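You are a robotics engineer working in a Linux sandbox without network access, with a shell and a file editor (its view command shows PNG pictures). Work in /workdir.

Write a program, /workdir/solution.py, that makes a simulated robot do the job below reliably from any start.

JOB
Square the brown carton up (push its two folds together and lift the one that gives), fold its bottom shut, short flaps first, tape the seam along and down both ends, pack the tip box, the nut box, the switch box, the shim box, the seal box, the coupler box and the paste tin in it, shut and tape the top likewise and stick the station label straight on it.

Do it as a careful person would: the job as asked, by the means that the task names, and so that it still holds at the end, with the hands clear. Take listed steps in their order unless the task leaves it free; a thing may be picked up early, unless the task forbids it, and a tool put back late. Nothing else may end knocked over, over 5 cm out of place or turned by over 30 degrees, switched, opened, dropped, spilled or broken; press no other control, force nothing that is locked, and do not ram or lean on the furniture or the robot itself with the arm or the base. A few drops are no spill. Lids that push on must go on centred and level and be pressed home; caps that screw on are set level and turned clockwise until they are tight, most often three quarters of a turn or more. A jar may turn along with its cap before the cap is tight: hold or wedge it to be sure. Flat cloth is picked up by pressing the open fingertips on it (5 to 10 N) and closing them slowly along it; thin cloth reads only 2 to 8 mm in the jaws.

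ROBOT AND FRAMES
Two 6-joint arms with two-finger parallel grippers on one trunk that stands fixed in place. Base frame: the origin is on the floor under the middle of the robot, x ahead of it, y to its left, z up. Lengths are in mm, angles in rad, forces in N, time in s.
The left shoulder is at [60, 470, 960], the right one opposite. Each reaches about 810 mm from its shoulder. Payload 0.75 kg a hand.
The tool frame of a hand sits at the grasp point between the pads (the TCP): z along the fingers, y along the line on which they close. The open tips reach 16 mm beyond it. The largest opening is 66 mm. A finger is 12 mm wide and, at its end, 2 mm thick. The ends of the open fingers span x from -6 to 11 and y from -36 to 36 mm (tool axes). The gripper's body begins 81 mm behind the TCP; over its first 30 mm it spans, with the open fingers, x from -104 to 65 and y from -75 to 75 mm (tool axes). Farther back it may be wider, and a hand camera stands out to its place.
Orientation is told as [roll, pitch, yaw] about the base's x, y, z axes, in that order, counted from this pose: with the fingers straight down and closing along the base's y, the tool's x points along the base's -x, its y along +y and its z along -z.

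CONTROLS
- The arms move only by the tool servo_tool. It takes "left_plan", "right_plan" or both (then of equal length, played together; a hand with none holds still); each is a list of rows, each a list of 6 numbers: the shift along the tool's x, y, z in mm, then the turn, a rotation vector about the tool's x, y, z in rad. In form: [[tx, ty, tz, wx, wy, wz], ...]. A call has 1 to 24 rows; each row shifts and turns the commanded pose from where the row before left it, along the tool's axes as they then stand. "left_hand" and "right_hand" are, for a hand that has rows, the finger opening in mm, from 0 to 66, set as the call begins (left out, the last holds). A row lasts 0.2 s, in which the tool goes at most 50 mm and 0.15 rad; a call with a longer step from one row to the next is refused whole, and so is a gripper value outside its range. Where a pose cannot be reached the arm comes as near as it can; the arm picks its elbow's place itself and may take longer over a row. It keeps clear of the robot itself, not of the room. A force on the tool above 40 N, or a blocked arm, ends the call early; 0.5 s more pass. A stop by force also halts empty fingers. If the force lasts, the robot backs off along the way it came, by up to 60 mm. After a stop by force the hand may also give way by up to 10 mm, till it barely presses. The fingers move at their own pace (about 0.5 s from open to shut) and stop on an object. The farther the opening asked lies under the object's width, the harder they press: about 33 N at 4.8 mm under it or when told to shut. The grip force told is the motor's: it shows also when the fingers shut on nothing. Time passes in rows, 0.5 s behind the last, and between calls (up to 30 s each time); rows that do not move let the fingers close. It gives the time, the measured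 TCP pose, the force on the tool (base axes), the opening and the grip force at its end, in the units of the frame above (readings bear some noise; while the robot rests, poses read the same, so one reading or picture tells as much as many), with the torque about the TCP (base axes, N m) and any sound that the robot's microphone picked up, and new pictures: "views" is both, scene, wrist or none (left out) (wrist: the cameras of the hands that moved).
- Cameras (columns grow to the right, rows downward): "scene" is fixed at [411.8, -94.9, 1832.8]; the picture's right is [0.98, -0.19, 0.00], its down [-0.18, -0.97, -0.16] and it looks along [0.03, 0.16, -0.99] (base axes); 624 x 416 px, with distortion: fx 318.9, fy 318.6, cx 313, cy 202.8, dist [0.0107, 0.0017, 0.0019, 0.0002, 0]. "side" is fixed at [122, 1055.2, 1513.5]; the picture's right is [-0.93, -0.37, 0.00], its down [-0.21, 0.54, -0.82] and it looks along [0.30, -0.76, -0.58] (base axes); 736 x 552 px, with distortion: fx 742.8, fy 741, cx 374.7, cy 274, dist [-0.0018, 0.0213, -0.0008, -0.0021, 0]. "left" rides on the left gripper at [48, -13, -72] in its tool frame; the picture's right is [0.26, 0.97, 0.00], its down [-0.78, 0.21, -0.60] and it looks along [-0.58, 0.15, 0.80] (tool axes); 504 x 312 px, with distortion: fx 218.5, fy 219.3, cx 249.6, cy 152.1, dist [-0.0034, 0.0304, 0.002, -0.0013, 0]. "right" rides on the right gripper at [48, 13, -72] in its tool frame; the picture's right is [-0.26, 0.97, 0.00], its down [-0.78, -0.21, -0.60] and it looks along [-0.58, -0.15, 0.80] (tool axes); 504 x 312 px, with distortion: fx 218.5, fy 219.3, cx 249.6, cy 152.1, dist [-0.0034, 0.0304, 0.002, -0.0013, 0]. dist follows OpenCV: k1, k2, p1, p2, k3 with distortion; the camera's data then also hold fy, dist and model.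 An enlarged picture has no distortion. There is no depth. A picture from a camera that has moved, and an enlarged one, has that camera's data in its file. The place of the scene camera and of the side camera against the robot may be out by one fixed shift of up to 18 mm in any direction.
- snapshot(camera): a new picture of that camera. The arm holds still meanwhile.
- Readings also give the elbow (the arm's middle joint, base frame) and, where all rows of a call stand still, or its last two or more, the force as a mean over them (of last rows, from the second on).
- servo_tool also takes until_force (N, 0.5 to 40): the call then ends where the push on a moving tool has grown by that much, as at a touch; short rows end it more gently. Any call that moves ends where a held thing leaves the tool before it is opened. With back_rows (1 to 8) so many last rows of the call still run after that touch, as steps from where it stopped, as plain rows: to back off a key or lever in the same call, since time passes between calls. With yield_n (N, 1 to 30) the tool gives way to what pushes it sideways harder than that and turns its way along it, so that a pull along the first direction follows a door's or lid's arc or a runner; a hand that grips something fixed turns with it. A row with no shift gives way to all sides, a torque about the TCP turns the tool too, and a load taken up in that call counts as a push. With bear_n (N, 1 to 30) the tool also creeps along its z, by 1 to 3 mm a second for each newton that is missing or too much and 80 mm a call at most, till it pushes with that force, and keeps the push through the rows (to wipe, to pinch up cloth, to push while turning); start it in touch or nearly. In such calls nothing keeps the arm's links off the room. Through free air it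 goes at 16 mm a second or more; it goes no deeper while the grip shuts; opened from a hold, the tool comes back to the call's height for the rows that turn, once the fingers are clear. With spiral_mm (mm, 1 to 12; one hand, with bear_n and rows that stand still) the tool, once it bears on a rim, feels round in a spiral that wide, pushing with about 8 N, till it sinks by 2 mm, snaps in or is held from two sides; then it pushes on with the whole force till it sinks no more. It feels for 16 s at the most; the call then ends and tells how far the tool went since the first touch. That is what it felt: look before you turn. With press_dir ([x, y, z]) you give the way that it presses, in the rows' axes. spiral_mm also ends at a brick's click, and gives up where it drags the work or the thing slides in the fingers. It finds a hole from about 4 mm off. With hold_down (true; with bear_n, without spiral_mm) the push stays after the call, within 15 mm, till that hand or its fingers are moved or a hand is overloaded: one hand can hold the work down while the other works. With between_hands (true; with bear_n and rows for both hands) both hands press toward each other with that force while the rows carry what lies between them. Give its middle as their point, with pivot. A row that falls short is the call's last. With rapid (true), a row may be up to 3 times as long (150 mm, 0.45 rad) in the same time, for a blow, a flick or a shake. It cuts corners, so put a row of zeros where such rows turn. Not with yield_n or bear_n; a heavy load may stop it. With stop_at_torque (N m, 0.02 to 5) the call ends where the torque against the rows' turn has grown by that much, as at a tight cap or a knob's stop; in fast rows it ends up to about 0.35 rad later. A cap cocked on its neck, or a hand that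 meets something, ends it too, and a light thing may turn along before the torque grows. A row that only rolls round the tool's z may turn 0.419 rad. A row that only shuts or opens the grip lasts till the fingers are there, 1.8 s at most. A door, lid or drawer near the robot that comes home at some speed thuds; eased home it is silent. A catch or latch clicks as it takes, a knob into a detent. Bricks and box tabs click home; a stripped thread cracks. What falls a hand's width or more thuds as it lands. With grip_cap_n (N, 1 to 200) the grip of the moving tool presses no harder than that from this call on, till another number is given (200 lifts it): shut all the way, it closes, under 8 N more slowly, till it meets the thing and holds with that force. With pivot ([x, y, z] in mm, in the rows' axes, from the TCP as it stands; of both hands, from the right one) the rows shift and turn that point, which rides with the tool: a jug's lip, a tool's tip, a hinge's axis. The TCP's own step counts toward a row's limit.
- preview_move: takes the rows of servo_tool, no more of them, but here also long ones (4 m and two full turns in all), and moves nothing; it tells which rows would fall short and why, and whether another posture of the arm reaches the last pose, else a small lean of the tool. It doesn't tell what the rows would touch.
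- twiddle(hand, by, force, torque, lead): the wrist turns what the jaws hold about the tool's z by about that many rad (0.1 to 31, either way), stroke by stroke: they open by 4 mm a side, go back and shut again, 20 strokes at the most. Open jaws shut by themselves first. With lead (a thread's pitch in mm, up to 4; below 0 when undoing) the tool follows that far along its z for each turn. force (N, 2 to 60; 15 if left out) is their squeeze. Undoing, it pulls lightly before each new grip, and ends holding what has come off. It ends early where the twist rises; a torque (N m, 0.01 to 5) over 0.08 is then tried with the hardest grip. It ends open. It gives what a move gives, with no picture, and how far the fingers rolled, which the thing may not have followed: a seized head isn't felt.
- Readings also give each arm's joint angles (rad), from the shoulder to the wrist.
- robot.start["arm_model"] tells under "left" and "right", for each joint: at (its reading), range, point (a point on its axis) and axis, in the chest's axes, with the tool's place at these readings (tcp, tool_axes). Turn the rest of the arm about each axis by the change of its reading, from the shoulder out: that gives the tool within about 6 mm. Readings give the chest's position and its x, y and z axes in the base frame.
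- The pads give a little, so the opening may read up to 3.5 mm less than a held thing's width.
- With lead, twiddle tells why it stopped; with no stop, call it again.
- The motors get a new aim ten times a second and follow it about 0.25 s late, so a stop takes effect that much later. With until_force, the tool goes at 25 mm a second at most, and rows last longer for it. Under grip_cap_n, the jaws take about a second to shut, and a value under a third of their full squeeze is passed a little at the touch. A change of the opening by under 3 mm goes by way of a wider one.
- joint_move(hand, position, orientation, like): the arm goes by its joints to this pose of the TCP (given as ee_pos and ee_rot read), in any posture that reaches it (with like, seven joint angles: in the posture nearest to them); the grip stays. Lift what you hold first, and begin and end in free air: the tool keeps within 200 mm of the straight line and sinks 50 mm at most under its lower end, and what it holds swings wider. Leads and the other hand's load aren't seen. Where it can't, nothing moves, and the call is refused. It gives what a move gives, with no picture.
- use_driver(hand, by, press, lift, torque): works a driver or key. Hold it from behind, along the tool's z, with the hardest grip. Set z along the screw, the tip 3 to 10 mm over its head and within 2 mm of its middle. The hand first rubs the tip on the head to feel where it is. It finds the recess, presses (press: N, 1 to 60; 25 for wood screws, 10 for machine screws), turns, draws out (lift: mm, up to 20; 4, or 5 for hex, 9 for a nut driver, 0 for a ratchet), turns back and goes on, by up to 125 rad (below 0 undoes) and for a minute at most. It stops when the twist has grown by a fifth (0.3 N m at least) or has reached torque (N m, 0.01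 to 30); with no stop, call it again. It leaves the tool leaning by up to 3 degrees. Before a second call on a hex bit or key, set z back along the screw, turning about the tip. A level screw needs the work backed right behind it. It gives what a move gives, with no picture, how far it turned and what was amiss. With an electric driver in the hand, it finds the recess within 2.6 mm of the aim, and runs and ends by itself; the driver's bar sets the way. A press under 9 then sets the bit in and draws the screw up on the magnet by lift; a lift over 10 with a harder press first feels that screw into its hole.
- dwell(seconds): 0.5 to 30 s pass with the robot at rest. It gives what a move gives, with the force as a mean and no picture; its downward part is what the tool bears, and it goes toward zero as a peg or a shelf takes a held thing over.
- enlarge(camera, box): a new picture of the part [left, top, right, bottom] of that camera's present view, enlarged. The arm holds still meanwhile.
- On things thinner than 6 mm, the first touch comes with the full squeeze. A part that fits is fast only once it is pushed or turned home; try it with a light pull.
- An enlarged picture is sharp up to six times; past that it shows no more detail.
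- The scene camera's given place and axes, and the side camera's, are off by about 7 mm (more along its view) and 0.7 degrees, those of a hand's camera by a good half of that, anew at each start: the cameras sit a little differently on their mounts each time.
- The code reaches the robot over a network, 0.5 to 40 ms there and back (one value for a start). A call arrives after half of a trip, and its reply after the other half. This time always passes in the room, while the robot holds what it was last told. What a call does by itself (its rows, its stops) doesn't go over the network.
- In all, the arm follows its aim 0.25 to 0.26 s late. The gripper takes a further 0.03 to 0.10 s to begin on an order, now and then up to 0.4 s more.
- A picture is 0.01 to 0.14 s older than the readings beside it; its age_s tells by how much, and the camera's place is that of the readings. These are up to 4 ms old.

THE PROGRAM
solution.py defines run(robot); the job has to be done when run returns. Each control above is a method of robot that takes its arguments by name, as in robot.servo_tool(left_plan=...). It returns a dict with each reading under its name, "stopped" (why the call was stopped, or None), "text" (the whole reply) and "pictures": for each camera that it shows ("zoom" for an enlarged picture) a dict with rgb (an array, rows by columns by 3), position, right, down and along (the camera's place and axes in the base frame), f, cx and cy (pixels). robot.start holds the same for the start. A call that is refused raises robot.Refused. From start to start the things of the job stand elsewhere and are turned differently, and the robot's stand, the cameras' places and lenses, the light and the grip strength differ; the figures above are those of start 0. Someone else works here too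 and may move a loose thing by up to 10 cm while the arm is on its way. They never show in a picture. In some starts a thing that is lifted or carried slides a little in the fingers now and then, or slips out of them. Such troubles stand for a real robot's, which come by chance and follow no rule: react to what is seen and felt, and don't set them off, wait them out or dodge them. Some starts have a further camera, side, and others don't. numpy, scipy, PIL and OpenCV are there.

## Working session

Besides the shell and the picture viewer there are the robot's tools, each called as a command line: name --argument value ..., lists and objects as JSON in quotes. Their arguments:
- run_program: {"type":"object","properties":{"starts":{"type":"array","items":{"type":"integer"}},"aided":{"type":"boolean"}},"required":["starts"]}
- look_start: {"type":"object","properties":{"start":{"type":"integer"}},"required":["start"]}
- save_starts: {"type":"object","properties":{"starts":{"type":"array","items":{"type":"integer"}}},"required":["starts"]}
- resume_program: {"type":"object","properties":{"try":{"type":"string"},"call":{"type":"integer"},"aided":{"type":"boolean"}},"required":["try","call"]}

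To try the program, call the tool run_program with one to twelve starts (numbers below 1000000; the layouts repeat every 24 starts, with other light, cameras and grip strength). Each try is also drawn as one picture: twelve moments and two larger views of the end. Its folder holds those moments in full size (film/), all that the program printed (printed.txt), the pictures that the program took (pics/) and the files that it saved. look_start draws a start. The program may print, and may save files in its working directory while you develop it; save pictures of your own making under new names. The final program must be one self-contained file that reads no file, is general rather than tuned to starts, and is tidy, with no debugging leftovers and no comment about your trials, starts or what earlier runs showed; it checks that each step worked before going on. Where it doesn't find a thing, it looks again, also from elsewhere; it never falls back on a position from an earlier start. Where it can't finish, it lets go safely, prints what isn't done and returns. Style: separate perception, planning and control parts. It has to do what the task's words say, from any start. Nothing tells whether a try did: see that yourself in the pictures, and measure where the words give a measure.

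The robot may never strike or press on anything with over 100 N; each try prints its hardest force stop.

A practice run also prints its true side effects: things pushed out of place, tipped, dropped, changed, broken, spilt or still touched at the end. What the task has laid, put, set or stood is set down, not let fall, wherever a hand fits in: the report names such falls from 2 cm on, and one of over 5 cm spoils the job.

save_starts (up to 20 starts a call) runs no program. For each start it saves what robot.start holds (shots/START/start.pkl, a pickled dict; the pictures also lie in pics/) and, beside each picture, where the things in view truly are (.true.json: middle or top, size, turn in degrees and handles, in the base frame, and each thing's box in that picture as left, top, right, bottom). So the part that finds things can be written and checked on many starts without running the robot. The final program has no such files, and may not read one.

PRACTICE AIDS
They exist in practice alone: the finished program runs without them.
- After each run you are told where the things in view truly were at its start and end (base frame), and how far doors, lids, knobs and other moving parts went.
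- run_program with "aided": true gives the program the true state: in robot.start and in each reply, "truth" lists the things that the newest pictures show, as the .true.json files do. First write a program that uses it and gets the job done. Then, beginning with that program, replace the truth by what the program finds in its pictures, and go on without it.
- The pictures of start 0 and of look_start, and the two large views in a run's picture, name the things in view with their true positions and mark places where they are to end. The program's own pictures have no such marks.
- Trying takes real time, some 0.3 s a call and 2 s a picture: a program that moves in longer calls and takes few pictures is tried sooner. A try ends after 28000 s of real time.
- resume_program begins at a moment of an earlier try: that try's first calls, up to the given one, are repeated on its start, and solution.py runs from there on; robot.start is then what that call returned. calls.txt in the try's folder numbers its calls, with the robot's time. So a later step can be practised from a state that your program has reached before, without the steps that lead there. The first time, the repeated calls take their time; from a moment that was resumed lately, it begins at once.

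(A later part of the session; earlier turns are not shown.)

```bash
cd /workdir && wc -l src/*.py && cat src/geo.py src/ctl.py
```

```text
  220 src/ctl.py
   99 src/geo.py
  253 src/job.py
  200 src/plan.py
  241 src/see.py
  286 src/things.py
 1299 total
"""Erects a flat carton, tapes its bottom, packs it, tapes its top and labels it.

Parts, in this order: geometry, control, models, perception, planning, the job's steps.
Lengths are in mm and angles in degrees, except joint angles (rad).
A pose is a pair (place, axes) in the base frame.
"""
import copy
import functools
import itertools
from collections import namedtuple

import cv2
import numpy as np
from scipy.ndimage import map_coordinates
from scipy.spatial.distance import cdist
from scipy.spatial.transform import Rotation

# ---------------------------------------------------------------------------
# Geometry
# ---------------------------------------------------------------------------

EX, EY, EZ = np.eye(3)
HANDS = ('left', 'right')
TOOL_DOWN = np.diag([-1.0, 1.0, -1.0])
TIP = 16.0
TABLE = 740.0


def vec(*values):
    return np.array(values, float)


def unit(v):
    return np.asarray(v, float) / np.linalg.norm(v, axis=-1, keepdims=True)


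def sind(angle):
    return np.sin(np.radians(angle))


def cosd(angle):
    return np.cos(np.radians(angle))


def heading(angle):
    return vec(cosd(angle), sind(angle), 0)


def azimuth(v):
    return float(np.degrees(np.arctan2(v[1], v[0])))


def wrap(angle, period=360.0):
    return (angle + period / 2) % period - period / 2


def rot_exp(w):
    return cv2.Rodrigues(np.array(w, float))[0]


def rot_log(axes):
    return Rotation.from_matrix(axes).as_rotvec()


def turn(axis, angle):
    return rot_exp(unit(axis) * np.radians(angle))


def aim(toward, down, roll=0.0):
    """Tool axes with the fingers pointing to an azimuth and so far below level; roll 0 has the jaws level."""
    return turn(EZ, toward) @ turn(EY, 90 + down) @ turn(EZ, roll)


def tip_at(place, axes, point=(0, 0, TIP)):
    """The tool pose that has the given point of the hand at that place."""
    return np.asarray(place, float) - axes @ np.asarray(point, float), axes


def shifted(pose, by):
    return pose[0] + np.asarray(by, float), pose[1]


def compose(a, b):
    return a[0] + a[1] @ b[0], a[1] @ b[1]


def inverse(pose):
    return -pose[1].T @ pose[0], pose[1].T


def blend(a, b, share):
    return a[0] + (b[0] - a[0]) * share, a[1] @ rot_exp(rot_log(a[1].T @ b[1]) * share)


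def gap(a, b):
    """Distance (mm) and turn (rad) between two poses."""
    return np.linalg.norm(b[0] - a[0]), np.arccos(np.clip((np.trace(a[1].T @ b[1]) - 1) / 2, -1, 1))


# ---------------------------------------------------------------------------
# Control
# ---------------------------------------------------------------------------

class Failed(Exception):
    """A step cannot be done, or its check says that it did not work."""


class Arm:
    """One arm: its kinematics, its measured errors and the state of its command."""

    UPPER, FORE, HAND, BEND = 305.94, 300.0, 199.7, 0.1974
    LOW = vec(-3.054, -1.815, 0.55, -3.054, -1.832, -3.054)
    HIGH = vec(3.054, 1.221, 3.106, 3.054, 2.199, 3.054)
    SOFTNESS = vec(0.8, 0.155, 0.15, 0.5, 0.5, 0.5)     # degrees for each N m

    def __init__(self, name):
        self.name = name
        self.sign = 1.0 if name == 'right' else -1.0
        self.shoulder = vec(60, -470 * self.sign, 960)
        self.zero = np.zeros(6)     # true joint angles minus their readings
        self.base = np.zeros(3)     # true place of the shoulder minus its given one
        self.load = 0.0             # kg in the hand
        self.cargo = np.zeros((0, 4))   # spheres round what it holds, in the tool's frame
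        self.push = np.zeros(3)     # the force that the hand is to exert
        self.contact = EZ * TIP     # and where, in the tool's axes
        self.joints = self.goal = self.command = self.reading = None
        self.lead = np.zeros(6)     # how far the command runs ahead of the goal
        self.opening = self.asked = self.force = None

    def read(self, reply):
        name = self.name
        self.joints = np.delete(np.array(reply[name + '_joint angles'], float), 2)
        self.reading = (vec(*reply[name + '_ee_pos']),
                        Rotation.from_euler('xyz', reply[name + '_ee_rot']).as_matrix() @ TOOL_DOWN)
        self.opening = reply[name + '_grip_width']
        self.force = vec(*reply[name + '_wrist_force'])

    def commanded(self, pose):
        """Takes note that the robot has set its command to this pose by itself."""
        self.command, self.goal, self.lead, self.push = pose, self.joints, np.zeros(6), np.zeros(3)

    def chain(self, q):
        """Elbow, wrist, TCP, tool axes and the joints' axes for the given angles."""
        waist = rot_exp(EZ * self.sign * q[0])
        elbow = self.shoulder + waist @ vec(np.sin(q[1] + self.BEND), 0, np.cos(q[1] + self.BEND)) * self.UPPER
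        fore = waist @ rot_exp(EY * (q[1] + q[2])) @ rot_exp(EZ * self.sign * q[3])
        wrist = elbow + fore[:, 2] * self.FORE
        axes = fore @ rot_exp(EY * q[4]) @ rot_exp(EZ * self.sign * q[5])
        hinges = np.array([EZ * self.sign, waist[:, 1], waist[:, 1], fore[:, 2] * self.sign, fore[:, 1],
                           axes[:, 2] * self.sign])
        return elbow, wrist, wrist + axes[:, 2] * self.HAND, axes, hinges

    def pose_at(self, joints):
        """Where the tool truly is at these readings."""
        place, axes = self.chain(joints + self.zero)[2:4]
        return place + self.base, axes

    @property
    def pose(self):
        return self.pose_at(self.joints)

    @property
    def target(self):
        return self.pose_at(self.goal)

    @property
    def tip(self):
        place, axes = self.pose
        return place + axes[:, 2] * TIP

    @property
    def give(self):
        """How far the tool is held off its target."""
        return self.pose[0] - self.target[0]

    def postures(self, pose):
        """The joint readings, for both ways of the wrist, that bring the tool truly to this pose."""
        reach = pose[0] - self.base - pose[1][:, 2] * self.HAND - self.shoulder
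        cosine = (reach @ reach - self.UPPER ** 2 - self.FORE ** 2) / (2 * self.UPPER * self.FORE)
        if abs(cosine) > 1:
            return []
        waist, bend = np.arctan2(reach[1], reach[0]), np.arccos(cosine)
        lean = (np.arctan2(np.hypot(reach[0], reach[1]), reach[2])
                - np.arctan2(self.FORE * np.sin(bend), self.UPPER + self.FORE * cosine))
        m = (rot_exp(EZ * waist) @ rot_exp(EY * (lean + bend))).T @ pose[1]
        pitch, s = np.arccos(np.clip(m[2, 2], -1, 1)), self.sign
        return [vec(s * waist, lean - self.BEND, bend + self.BEND, s * np.arctan2(k * m[1, 2], k * m[0, 2]),
                    k * pitch, s * np.arctan2(k * m[2, 1], -k * m[2, 0])) - self.zero for k in (1, -1)]

    def nearest(self, pose, joints):
        options = [joints + wrap(q - joints, 2 * np.pi) for q in self.postures(pose)]
        return min(options, key=lambda q: np.abs(q - joints).sum(), default=None)

    def slack(self, joints):
        """The least room (rad) that the joints have to their limits."""
        return min((joints - self.LOW).min(), (self.HIGH - joints).min())

    def trace(self, joints, poses, step=25.0):
        """The joints along straight lines through the poses, or None where the arm cannot follow."""
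        track, here = [joints], self.pose_at(joints)
        for pose in poses:
            distance, angle = gap(here, pose)
            count = int(max(distance, angle * 200) / step) + 1
            for i in range(1, count + 1):
                joints = self.nearest(blend(here, pose, i / count), joints)
                if joints is None or self.slack(joints) < 0.02:
                    return None
                track.append(joints)
            here = pose
        return np.array(track)

    def lead_range(self, joints):
        """The lead that carries each joint backward and forward against its friction and its sag."""
        elbow, wrist, place, axes, hinges = self.chain(joints)
        masses = ((0.8, (self.shoulder + elbow) / 2, 1), (0.75, (elbow + wrist) / 2, 2),
                  (0.8, wrist + axes @ vec(-15, 0, 70), 5), (self.load, place + axes[:, 2] * 40, 5))
        pivots = np.array([self.shoulder, self.shoulder, elbow, wrist, wrist, wrist])
        torques = [np.cross(centre - pivots, hinges)[:, 2] * mass * 0.00981 * (np.arange(6) <= last)
                   for mass, centre, last in masses]
        torque = sum(torques) - (np.cross(place + axes @ self.contact - pivots, self.push) * hinges).sum(1) / 1000
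        sag = torque * self.SOFTNESS
        friction = 0.15 + np.abs(torque) * vec(0, 0.095, 0.09, 0, 0, 0)
        return np.radians(-sag - friction), np.radians(-sag + friction)

    def row_to(self, pose):
        """The servo row that takes the tool on to this pose."""
        joints = self.nearest(pose, self.goal)
        if joints is None:
            raise Failed(f'the {self.name} hand cannot reach {pose[0].round()}')
        self.lead = np.clip(self.lead + 15 * (joints - self.goal), *self.lead_range(joints))
        self.goal = joints
        before, self.command = self.command, self.chain(joints + self.lead)[2:4]
        distance, angle = gap(before, self.command)
        self.command = blend(before, self.command, 1 / max(1, distance / 49.5, angle / 0.148))
        shift, axes = compose(inverse(before), self.command)
        return [float(v) for v in (*shift, *rot_log(axes))]


class Rig:
    """Both arms: smooth moves along true poses, with the joints' friction made up for."""

    def __init__(self, robot):
        self.robot = robot
        self.arms = {name: Arm(name) for name in HANDS}
        self.left, self.right = self.arms.values()
        self.heard = ''
        self.note(robot.start)
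        for arm in self.arms.values():
            arm.commanded(arm.reading)

    def note(self, reply):
        for arm in self.arms.values():
            arm.read(reply)
        self.heard += str(reply.get('heard') or '')
        return reply

    def check(self, reply):
        """Raises Failed where a move ended early; the robot then holds the arms where they are."""
        if reply['stopped'] or 'out of reach' in reply['text']:
            for arm in self.arms.values():
                arm.commanded(arm.reading)
            raise Failed(f"a move ended early ({reply['stopped'] or 'out of reach'})")

    def swing(self, arm, joints):
        """Takes an arm by its joints to the given readings."""
        pose = arm.chain(joints)[2:4]
        angles = Rotation.from_matrix(pose[1] @ TOOL_DOWN).as_euler('xyz')
        try:
            reply = self.robot.joint_move(hand=arm.name, position=pose[0].tolist(), orientation=angles.tolist(),
                                          like=np.insert(joints, 2, 0).tolist())
        except self.robot.Refused as refusal:
            raise Failed(f'the {arm.name} arm cannot swing there ({refusal})') from refusal
        self.note(reply)
        arm.commanded(pose)
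        self.check(reply)

    def move(self, left=None, right=None, speed=170.0, wait=0, push=None, **options):
        """Moves the hands together through a pose or a list of poses each.

        push names the force that a hand is to exert from the end of the first leg on.
        """
        paths = {arm: [arm.target] + (poses if isinstance(poses, list) else [poses])
                 for arm, poses in ((self.left, left), (self.right, right)) if poses is not None}
        legs = np.max([[max(d, a * 280, 1e-3) for d, a in map(gap, path, path[1:])] for path in paths.values()], 0)
        forces = {arm: (arm.push, np.asarray((push or {}).get(arm.name, arm.push), float)) for arm in paths}
        legs[0] = max(legs[0], *(2 * np.linalg.norm(new - old) for old, new in forces.values()))
        marks = np.interp(self.pace(legs.sum(), speed * 0.2), np.cumsum([0, *legs]), np.arange(len(legs) + 1))
        marks = np.append(marks, [len(legs)] * wait)
        for part in np.array_split(marks, -(-len(marks) // 24)):
            plans = {arm.name + '_plan': [] for arm in paths}
            for mark, (arm, path) in itertools.product(part, paths.items()):
                leg, (old, new) = min(int(mark), len(legs) - 1), forces[arm]
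                arm.push = old + (new - old) * min(mark, 1)
                plans[arm.name + '_plan'].append(arm.row_to(blend(path[leg], path[leg + 1], mark - leg)))
            self.check(self.note(self.robot.servo_tool(**plans, **options)))

    @staticmethod
    def pace(length, step):
        """Distances along a way, one for each row, that start and end gently."""
        for count in itertools.count(1):
            index = np.arange(count)
            steps = np.minimum(step, np.minimum(8.0 * 2.0 ** np.minimum(index, 4), 2.5 ** np.minimum(count - index, 5)))
            if steps.sum() >= length:
                return np.cumsum(steps) * length / steps.sum()

    def go(self, arm, poses, opening=None, push=None, **options):
        if push is not None:
            options['push'] = {arm.name: push}
        if opening is not None:
            options[arm.name + '_hand'] = arm.asked = float(opening)
        self.move(**{arm.name: poses}, **options)

    def pause(self, seconds):
        self.note(self.robot.dwell(seconds=seconds))

    def grip(self, arm, opening, **options):
        self.go(arm, arm.target, opening, wait=2, **options)
```

```bash
cd /workdir && cat src/things.py src/plan.py
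```

```text
# ---------------------------------------------------------------------------
# Models of the things and of the arms
# ---------------------------------------------------------------------------

FAR, HEAD, NEAR, TAIL = range(4)    # the carton's walls; the head is the end on the robot's left

# Points on a thing's edges: the part that each lies on, its place in that part's frame,
# the direction in which the colour ends there (base frame), and that colour's name.
Marks = namedtuple('Marks', 'parts points normals colour')


class Blocks:
    """A set of oriented boxes, each given as (centre, axes, half sizes)."""

    def __init__(self, blocks):
        self.centres, self.axes, self.halves = (np.array(part, float) for part in zip(*blocks))

    def local(self, points):
        return (points - self.centres[:, None]) @ self.axes

    def world(self, parts, points):
        return self.centres[parts] + np.einsum('nij,nj->ni', self.axes[parts], points)

    def distance(self, points):
        over = np.abs(self.local(points)) - self.halves[:, None]
        return (np.linalg.norm(np.maximum(over, 0), axis=2) + np.minimum(over.max(2), 0)).min(0)

    def entry(self, eye, points):
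        """Where each ray first meets a box, counted from the eye (0) to its point (1)."""
        start = self.local(eye[None])
        way = self.local(points) - start + 1e-9
        sides = (-self.halves[:, None] - start) / way, (self.halves[:, None] - start) / way
        near, far = np.minimum(*sides).max(2), np.maximum(*sides).min(2)
        return np.where((near < far) & (far > 0), near, np.inf).min(0)

    def outline(self, eye, colour, spacing=9.0):
        """The edges at which the boxes stand out against what lies behind them."""
        rows = [(part, along, *np.insert(np.delete(half, along) * signs, along, s))
                for part, half in enumerate(self.halves) for along in range(3)
                for signs in itertools.product((-1, 1), repeat=2)
                for s in np.arange(5 - half[along], half[along] - 3, spacing)]
        parts, along = np.array(rows)[:, :2].astype(int).T
        points = np.array(rows)[:, 2:]
        places = self.world(parts, points)
        normals = unit(np.cross(places - eye, self.axes[parts, :, along]))
        ahead, behind = (np.isfinite(self.entry(eye, places + normals * side)) for side in (0.2, -0.2))
        normals[ahead] *= -1
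        keep = ahead != behind
        keep[keep] = np.isinf(self.entry(eye, places[keep] + normals[keep] * 4))
        return Marks(parts[keep], points[keep], normals[keep], colour)


def rectangle(half_x, half_y, z, count=7, extent=0.8):
    """Points round a level rectangle and their outward directions."""
    rows = [(vec(*(side * (half_x, half_y) + side[::-1] * (half_x, half_y) * s), z), vec(*side, 0))
            for side in (vec(1, 0), vec(0, 1), vec(-1, 0), vec(0, -1)) for s in np.linspace(-extent, extent, count)]
    return tuple(map(np.array, zip(*rows)))


def circle(centre, radius, count=24):
    normals = np.array([heading(a) for a in np.arange(count) * 360 / count])
    return centre + normals * radius, normals


class Thing:
    """Something on the table. Its state starts with x, y and yaw; its first block carries its marks."""

    height = 0.0
    VIEW, GRID = 200, 3     # the radius of a picture of it, and the grid on which it is sought
    YAWS = np.arange(-45, 46, 3)

    def __init__(self, name, x, y, yaw=0.0):
        self.name, self.state = name, vec(x, y, yaw)

    @property
    def pose(self):
        return vec(*self.state[:2], TABLE + self.height), turn(EZ, self.state[2])

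    @property
    def middle(self):
        return np.mean([block[0] for block in self.blocks()], 0)

    def shape(self):
        raise NotImplementedError

    def blocks(self, pose=None):
        place, axes = pose or self.pose
        return [(place + axes @ centre, axes @ frame, half) for centre, frame, half in self.shape()]

    def moved(self, x, y, yaw):
        """A copy at another place."""
        other = copy.deepcopy(self)
        other.state[:3] = x, y, yaw
        return other

    def mark(self, points, normals, colour):
        """Marks from points and directions in the thing's own frame."""
        centre, frame, _ = self.shape()[0]
        return Marks(np.zeros(len(points), int), (points - centre) @ frame, normals @ self.pose[1].T, colour)


class Good(Thing):
    """A box with a white label on its top, or the round tin."""

    VIEW, GRID, YAWS = 160, 2, np.arange(-90, 90, 7.5)
    LID = 8.0

    def __init__(self, name, size, colour):
        super().__init__(name, 470, 340)
        self.size, self.colour, self.height = vec(*size), colour, size[2] / 2
        self.round = size[0] == size[1]

    def shape(self):
        return [(np.zeros(3), np.eye(3), self.size / 2)]

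    def marks(self, eye):
        x, y, z = self.size / 2
        if self.round:
            points, normals = circle(EZ * z, x)
            points[normals @ self.pose[1].T @ (eye - self.pose[0]) > 0, 2] -= self.LID
            return [self.mark(points, normals, 'dark')]
        if self.colour == 'white':
            return [self.mark(*rectangle(x, y, z), 'white')]
        points, normals = rectangle(0.9 * x, 0.76 * y, z)
        return [self.mark(points, -normals, self.colour)]


GOODS = (('tip box', (62, 42, 32), 'orange'), ('nut box', (62, 45, 36), 'blue'),
         ('switch box', (75, 36, 28), 'yellow'), ('shim box', (60, 45, 22), 'green'),
         ('coupler box', (70, 40, 30), 'red'), ('seal box', (55, 45, 30), 'white'),
         ('paste tin', (52, 52, 34), 'dark'))


class Gun(Thing):
    """The tape gun. Its frame sits in the roller: x toward the nose, z along the roller."""

    height = 29.0
    VIEW, GRID = 250, 4
    ROLLER, ROLL = 12.0, vec(-106, 58.5, 0)

    def __init__(self):
        super().__init__('tape gun', 620, -340)

    def shape(self):
        return [(vec(-234, 32, 0), np.eye(3), vec(62, 11, 14)), (vec(-30, 10, 0), turn(EZ, -20), vec(44, 14, 26)),
                *((self.ROLL, turn(EZ, angle), vec(51, 21, 26)) for angle in (0, 45, 90, 135))]

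    def marks(self, eye):
        return [Blocks(self.blocks()[:1]).outline(eye, 'red'), self.mark(*circle(self.ROLL + EZ * 26, 37.5), 'red')]


class Label(Thing):
    """The station label with its feeder. Its x runs from the free end toward the feeder."""

    height = 75.0
    HALF = vec(57, 38, 0.5)

    def __init__(self):
        super().__init__('station label', 480, -450)

    def shape(self):
        return [(np.zeros(3), np.eye(3), self.HALF), (vec(26, 0, -38), np.eye(3), vec(59, 45, 37))]

    def marks(self, eye):
        return [self.mark(*rectangle(*self.HALF[:2], 0, 10), 'white')]


class Board(Thing):
    """The board with the instructions, by the middle of its foot."""

    VIEW, GRID = 330, 4

    def __init__(self):
        super().__init__('board', 750, 30)

    def shape(self):
        lean = turn(EY, 20)
        return [(lean @ vec(20, 0, 150), lean, vec(20, 215, 160))]

    def marks(self, eye):
        foot = np.outer(np.linspace(-200, 200, 24), EY)
        sides = [(vec(0.36 * z, 210 * side, z), EY * side) for side in (-1, 1) for z in range(5, 45, 8)]
        return [self.mark(foot, np.tile(-EX, (24, 1)), 'pale'), self.mark(*map(np.array, zip(*sides)), 'pale')]


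class Carton(Thing):
    """The carton. Its frame sits in its middle: x along the long walls, z along the tube.

    Its state is x, y, yaw, the angle between its walls, its roll about x, how far it
    stands off the table, and how far the four upper flaps are folded in.
    """

    VIEW, GRID = 270, 5
    LENGTH, WIDTH, THICK, FLAP = 240.0, 170.0, 3.5, 86.0
    HINGE = (50.5, 47.0, 50.5, 47.0)
    SKEW, ROLL, LIFT, FLAPS = 3, 4, 5, slice(6, 10)

    def __init__(self):
        super().__init__('carton', 420, 20, 90)
        self.state = np.append(self.state, [2, 90, 0, 0, 0, 0, 0])
        self.lower = np.zeros(4)

    @property
    def flaps(self):
        return self.state[self.FLAPS]

    @property
    def pose(self):
        axes = turn(EZ, self.state[2]) @ turn(EX, self.state[self.ROLL])
        return vec(*self.state[:2], self.rest_height(axes) + self.state[self.LIFT]), axes

    def rest_height(self, axes):
        """The height of its middle when it rests on the table with these axes."""
        return TABLE + max(np.abs(axes[2] @ frame) @ half - axes[2] @ centre for centre, frame, half in self.shape())

    def wall(self, side):
        """A wall's middle and axes (along it, outward, along the tube) in the carton's frame."""
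        across = heading(180 - self.state[self.SKEW])
        middle, along = ((-across * self.WIDTH / 2, -EX), (EX * self.LENGTH / 2, -across),
                         (across * self.WIDTH / 2, EX), (-EX * self.LENGTH / 2, across))[side]
        axes = np.array([[along[0], -along[1], 0], [along[1], along[0], 0], [0, 0, 1]])
        return middle + axes[:, 1] * self.THICK / 2, axes

    def hinge(self, side, angle, end=1):
        """The middle of a flap's hinge and the flap's axes (along the hinge, outward, toward its free edge)."""
        middle, axes = self.wall(side)
        c, s = cosd(angle), sind(angle)
        return middle + EZ * end * self.HINGE[side], axes @ np.array([[end, 0, 0], [0, c, -s], [0, end * s, end * c]])

    def shape(self):
        blocks = []
        for side in range(4):
            half = (self.LENGTH, self.WIDTH)[side % 2] / 2
            blocks.append((*self.wall(side), vec(half + 0.8, self.THICK / 2, self.HINGE[side])))
            for end, angle in ((1, self.flaps[side]), (-1, self.lower[side])):
                place, axes = self.hinge(side, angle, end)
                blocks.append((place + axes[:, 2] * self.FLAP / 2, axes, vec(half - 3, self.THICK / 2, self.FLAP / 2)))
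        return blocks

    def marks(self, eye):
        return [Blocks(self.blocks()).outline(eye, 'brown')]

    def flap(self, side, angle=None):
        """The frame of an upper flap in the base frame."""
        return compose(self.pose, self.hinge(side, self.flaps[side] if angle is None else angle))

    def folded(self, *flaps):
        """A copy with the upper flaps at these angles."""
        other = copy.deepcopy(self)
        other.flaps[:] = flaps
        return other

    def rest_at(self, x, y, yaw, roll):
        """Takes note of a new pose; once it is upside down, its ends change names."""
        self.state[[0, 1, 2, self.ROLL, self.LIFT]] = x, y, yaw, roll % 180, 0
        if abs(roll) == 180:
            mirror = [NEAR, HEAD, FAR, TAIL]
            self.state[self.SKEW] = 180 - self.state[self.SKEW]
            self.flaps[:], self.lower = self.lower[mirror], self.flaps[mirror]


@functools.cache
def hand_spheres(sign, opening):
    """Spheres that cover a hand: rows of x, y, z in the tool's frame and the radius, the fingertips first."""
    rows = []
    for depth in (2, 11, 22, 35, 50, 67, 85):
        radius = min(1.0 + 0.18 * depth, 10.5)
        rows += [(x, side * (opening / 2 + 0.085 * depth + radius), TIP - depth, radius)
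                 for side in (-1, 1) for x in (radius - 5.5 - 0.34 * depth, 5.5 + 0.22 * depth - radius)]
    rows += [(x, y, -91, 12) for x in (-29, 14) for y in np.linspace(-65, 65, 7)]
    rows += [(x, y, z, 17) for x, z in ((-77, -120), (-99, -109), (-95, -124)) for y in (-12, 12)]
    rows += [(51, 13 * sign, -82, 15), (-10, 0, -118, 31), (-45, 0, -130, 22), (0, 0, -160, 34), (0, 0, -200, 38)]
    return np.array(rows)


FINGERTIPS = 12     # so many of a hand's spheres may touch what it works on


def arm_spheres(arm, joints, opening=None):
    """Centres and radii of the spheres that cover an arm, its hand and what it holds."""
    elbow, wrist, place, axes = arm.chain(joints + arm.zero)[:4]
    hand = np.insert(hand_spheres(arm.sign, round(arm.opening if opening is None else opening)), -2, arm.cargo, 0)
    links = np.vstack([np.linspace(wrist, elbow, 8)[1:], np.linspace(elbow, arm.shoulder, 6)[1:-1]])
    return np.vstack([place + hand[:, :3] @ axes.T, links]) + arm.base, np.append(hand[:, 3], [36] * 6 + [48] * 5)


# ---------------------------------------------------------------------------
# Planning
# ---------------------------------------------------------------------------

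# The table top, the robot's platform and the feet of its arms.
FURNITURE = [(vec(*centre), np.eye(3), vec(*half)) for centre, half in (
    ((700, 0, TABLE - 100), (480, 900, 100)), ((0, 0, 733), (195, 620, 100)),
    ((60, 470, 900), (70, 70, 90)), ((60, -470, 900), (70, 70, 90)))]

Plan = namedtuple('Plan', 'score way track')


class Planner:
    """Chooses ways for the arms that keep them clear of the things, of each other and of their limits."""

    def __init__(self, arms):
        self.arms = list(arms)
        self.things = []

    def obstacles(self, without=(), extra=()):
        return Blocks(FURNITURE + [block for thing in self.things if thing not in without for block in thing.blocks()]
                      + list(extra))

    def partner(self, arm):
        """The spheres of the other arm."""
        other, = (a for a in self.arms if a is not arm)
        return arm_spheres(other, other.joints)

    @staticmethod
    def clearance(arm, joints, blocks, partner=None, opening=None, touching=False):
        """The least distance of an arm from the blocks, the other arm and itself."""
        centres, radii = arm_spheres(arm, joints, opening)
        loose = slice(FINGERTIPS * touching, -4)
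        distances = [blocks.distance(centres[loose]) - radii[loose],
                     cdist(centres[:-13], centres[-10:]) - radii[:-13, None] - radii[-10:] + 12]
        if partner is not None:
            distances.append(cdist(centres, partner[0]) - radii[:, None] - partner[1] - 8)
        return min(d.min() for d in distances)

    def rate(self, arm, joints, poses, scenes, partner=None, opening=None):
        """How good a way is, from 0 (just possible) to 1, and its track of joint angles."""
        track = arm.trace(joints, poses)
        if track is None:
            return -np.inf, None
        margins = [arm.slack(track) / 0.25, (0.62 - np.abs(np.diff(track, axis=0)).max()) / 0.3]
        places = np.array([arm.pose_at(q)[0] for q in track])
        room = [self.clearance(arm, arm.nearest(pose, track[np.linalg.norm(places - pose[0], axis=1).argmin()]),
                               blocks, partner, opening, touching=True)
                for pose, blocks in zip(poses, scenes if isinstance(scenes, list) else itertools.repeat(scenes))]
        margins = np.minimum([*margins, min(room) / 10], 1)
        return 0.7 * margins.min() + 0.3 * margins.mean() * (margins.min() > 0), track

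    def choose(self, arm, grasp, stages, options, scenes, partner=None, opening=None, here=False):
        """The best plan for going through the poses grasp(*stage, **option).

        options lists each parameter's values, the preferred ones first. The arm may
        begin in either posture, unless it is to go on from where it is.
        """
        best = Plan(-np.inf, None, None)
        for ranks in sorted(itertools.product(*(range(len(values)) for values in options.values())), key=sum):
            cost = 0.04 * sum(ranks)
            if best.score > 0.96 - cost:
                break
            way = functools.partial(grasp, **{key: options[key][rank] for key, rank in zip(options, ranks)})
            if any(max(map(arm.slack, arm.postures(way(*stage))), default=-1) < 0.02 for stage in (stages[0], stages[-1])):
                continue
            poses = [way(*stage) for stage in stages]
            for joints in [arm.goal] if here else arm.postures(poses[0]):
                score, track = self.rate(arm, joints, poses, scenes, partner, opening)
                score -= cost + 0.004 * np.abs(joints - arm.joints).sum()
                best = max(best, Plan(score, way, track), key=lambda plan: plan.score)
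        return best

    def route(self, arm, goal, opening=None):
        """Joint angles by which an arm can swing to the goal through free air, or None."""
        blocks, partner, start = self.obstacles(), self.partner(arm), arm.joints
        ends = [(q, self.clearance(arm, q, blocks, partner, opening)) for q in (start, goal)]

        def free(a, b):
            for joints in np.linspace(a, b, 3 + int(self.sweep(a, b) / 20))[1:]:
                need = min(30, *(room - 3 + 0.15 * self.sweep(q, joints) for q, room in ends))
                if arm.slack(joints) < -0.1 or self.clearance(arm, joints, blocks, partner, opening) < need:
                    return False
            return True

        lifts = sorted(itertools.product((0, 0.15, 0.3, 0.5, 0.8), repeat=2), key=lambda k: sum(k) + np.count_nonzero(k))
        detours = [[q - vec(0, k, 0, 0, 0, 0) for q, k in zip((start, goal), lift) if k] for lift in lifts]
        noise = np.random.default_rng(0).normal(size=(150, 2, 6)) * vec(0.25, 0.3, 0.3, 0.3, 0.4, 0.3)
        detours += [list(np.array([start, goal]) + n - vec(0, 0.4, 0, 0, 0, 0)) for n in noise]
        for detour in detours:
            stops = [start, *detour, goal]
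            if all(arm.slack(q) > 0 for q in detour) and all(map(free, stops, stops[1:])):
                return [q for a, b in zip(stops, stops[1:]) for q in self.split(arm, a, b)]
        return None

    @staticmethod
    def sweep(a, b):
        """About how far the hand's parts go between two postures."""
        return np.linalg.norm((b - a) * vec(550, 550, 450, 200, 220, 120))

    def split(self, arm, a, b):
        """Cuts a swing into pieces that keep near enough to a straight line for the robot to take them as they are."""
        first, middle, last = (arm.pose_at(q)[0] for q in (a, (a + b) / 2, b))
        if np.linalg.norm(middle - (first + last) / 2) < 150 and middle[2] > min(first[2], last[2]) - 30:
            return [b]
        return self.split(arm, a, (a + b) / 2) + self.split(arm, (a + b) / 2, b)


def swept(arm, track, opening=None):
    """The spheres of an arm all along a track."""
    return tuple(map(np.concatenate, zip(*(arm_spheres(arm, joints, opening) for joints in track[::2]))))


def raised(arm, height):
    """The arm's target lifted to that height, and drawn in as far as its reach needs."""
    place, axes = arm.target
    wrist = vec(*place[:2], height) - axes[:, 2] * arm.HAND - arm.shoulder
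    share = min(1, np.sqrt(560 ** 2 - wrist[2] ** 2) / np.hypot(*wrist[:2]))
    return vec(*(place[:2] + wrist[:2] * (share - 1)), height), axes


def drawn_back(pose, distance):
    return shifted(pose, -pose[1][:, 2] * distance)


def viewpoints(arm, place):
    """Postures, as unlike as can be, from which an arm's camera sees a place."""
    for toward, down, roll, wrist in ((0, 30, 135, 0), (120, 30, 135, 0), (90, 30, -135, 0), (60, 30, 135, 1),
                                      (90, 30, 90, 1), (60, 50, 0, 1), (120, 30, 135, 1), (0, 50, 0, 1)):
        postures = arm.postures(tip_at(place, aim(toward * arm.sign, down, roll * arm.sign), (-70, -12 * arm.sign, 250)))
        if postures and arm.slack(postures[wrist]) > 0:
            yield postures[wrist]


def carriage(carton, x, y, yaw, roll):
    """The carton's poses on its way to a new place, each with the share of the way that is done."""
    start, (old_yaw, old_roll), way = carton.pose, carton.state[[2, carton.ROLL]], []
    for share in np.linspace(0, 1, 7):
        axes = turn(EZ, old_yaw + (yaw - old_yaw) * share) @ turn(EX, old_roll + roll * share)
        place = vec(*(start[0][:2] * (1 - share) + vec(x, y) * share), carton.rest_height(axes))
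        way.append(((place + EZ * (20 if roll else 3), axes), share))
    return [(start, 0), *way, ((place, axes), 1)]


# The ways in which a hand meets a thing. Each gives a tool pose; the planner chooses the keyword parameters.

def press_flat(carton, up, *, side, lean):
    """Open fingertips on the middle of the flat carton."""
    return tip_at(carton.pose[0] + EZ * (7 + up), aim(carton.state[2] + side, 90 - lean))


def stop_fold(carton, inward, up, lean, *, along):
    """Shut fingers standing on the table at the flat carton's left fold."""
    place, axes = carton.pose
    return tip_at(vec(*place[:2], TABLE + up) + axes @ vec(216 - inward, 0, along), aim(carton.state[2], 90 + lean))


def fork_fold(carton, skew, inward, up=0.0, *, along):
    """Open jaws with the lower tip at the carton's right fold, as that rises to the given angle."""
    place, axes = carton.pose
    spot = vec(*place[:2], TABLE + carton.THICK) + axes @ vec(inward - 35 - carton.WIDTH * cosd(skew),
                                                             up + carton.WIDTH * sind(skew), along)
    return tip_at(spot, aim(carton.state[2], np.interp(skew, (0, 15, 45, 90), (75, 72, 55, 45)), 90),
                  (0, -31, TIP))


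def leaning(spin, to_head, to_near):
    """Tool axes in the carton's frame: spin 0 has the jaws across it; the wrist leans to its head and its near side."""
    return rot_exp(np.radians([-to_near, to_head, 0])) @ turn(EZ, spin) @ TOOL_DOWN


def hold_wall(side, pose, share, off=0.0, up=0.0, *, spin, first, last):
    """Open fingertips, both on a short wall. The hand's slant goes from first to last on the way."""
    out, slant = EX * (2 - side), first + (last - first) * share
    hand = np.column_stack([np.cross(out, EZ), EZ, -out]) @ turn(EZ, spin) @ turn(EY, slant)
    spot = out * (Carton.LENGTH / 2 + Carton.THICK + off + 5.5 * sind(abs(slant)))
    return shifted(compose(pose, tip_at(spot, hand)), EZ * up)


def touch_wall(side, pose, share, off=0.0, up=0.0, *, spin, out, first, last):
    """Shut fingertips on a short wall. The wrist's lean to the near side goes from first to last on the way."""
    hand = leaning(spin, out * (2 - side), first + (last - first) * share)
    spot = vec((2 - side) * (Carton.LENGTH / 2 + Carton.THICK + 1 + off + 5.5 * abs(hand[0, 0])), 0, 10)
    return shifted(compose(pose, tip_at(spot, hand)), EZ * up)


def on_flap(carton, side, angle, along, reach, off, hand):
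    """Shut fingertips on the outside of a flap, so far from its hinge."""
    place, axes = carton.hinge(side, angle)
    along *= np.sign(axes[:2, 0].sum())
    spot = place + axes @ vec(along, 2.5 + 5.5 * abs(hand[:, 0] @ axes[:, 1]) + off, reach)
    return compose(carton.pose, tip_at(spot, hand))


def push_short(carton, side, angle, off=0.0, *, spin, out, near):
    """Fingertips that follow a short flap down, the hand rising upright as they go."""
    out = np.interp(angle, (0, 90, 135), (out + 40, out + 15, out))
    return on_flap(carton, side, angle, 0, 66, off, leaning(spin, out * (2 - side), near))
```

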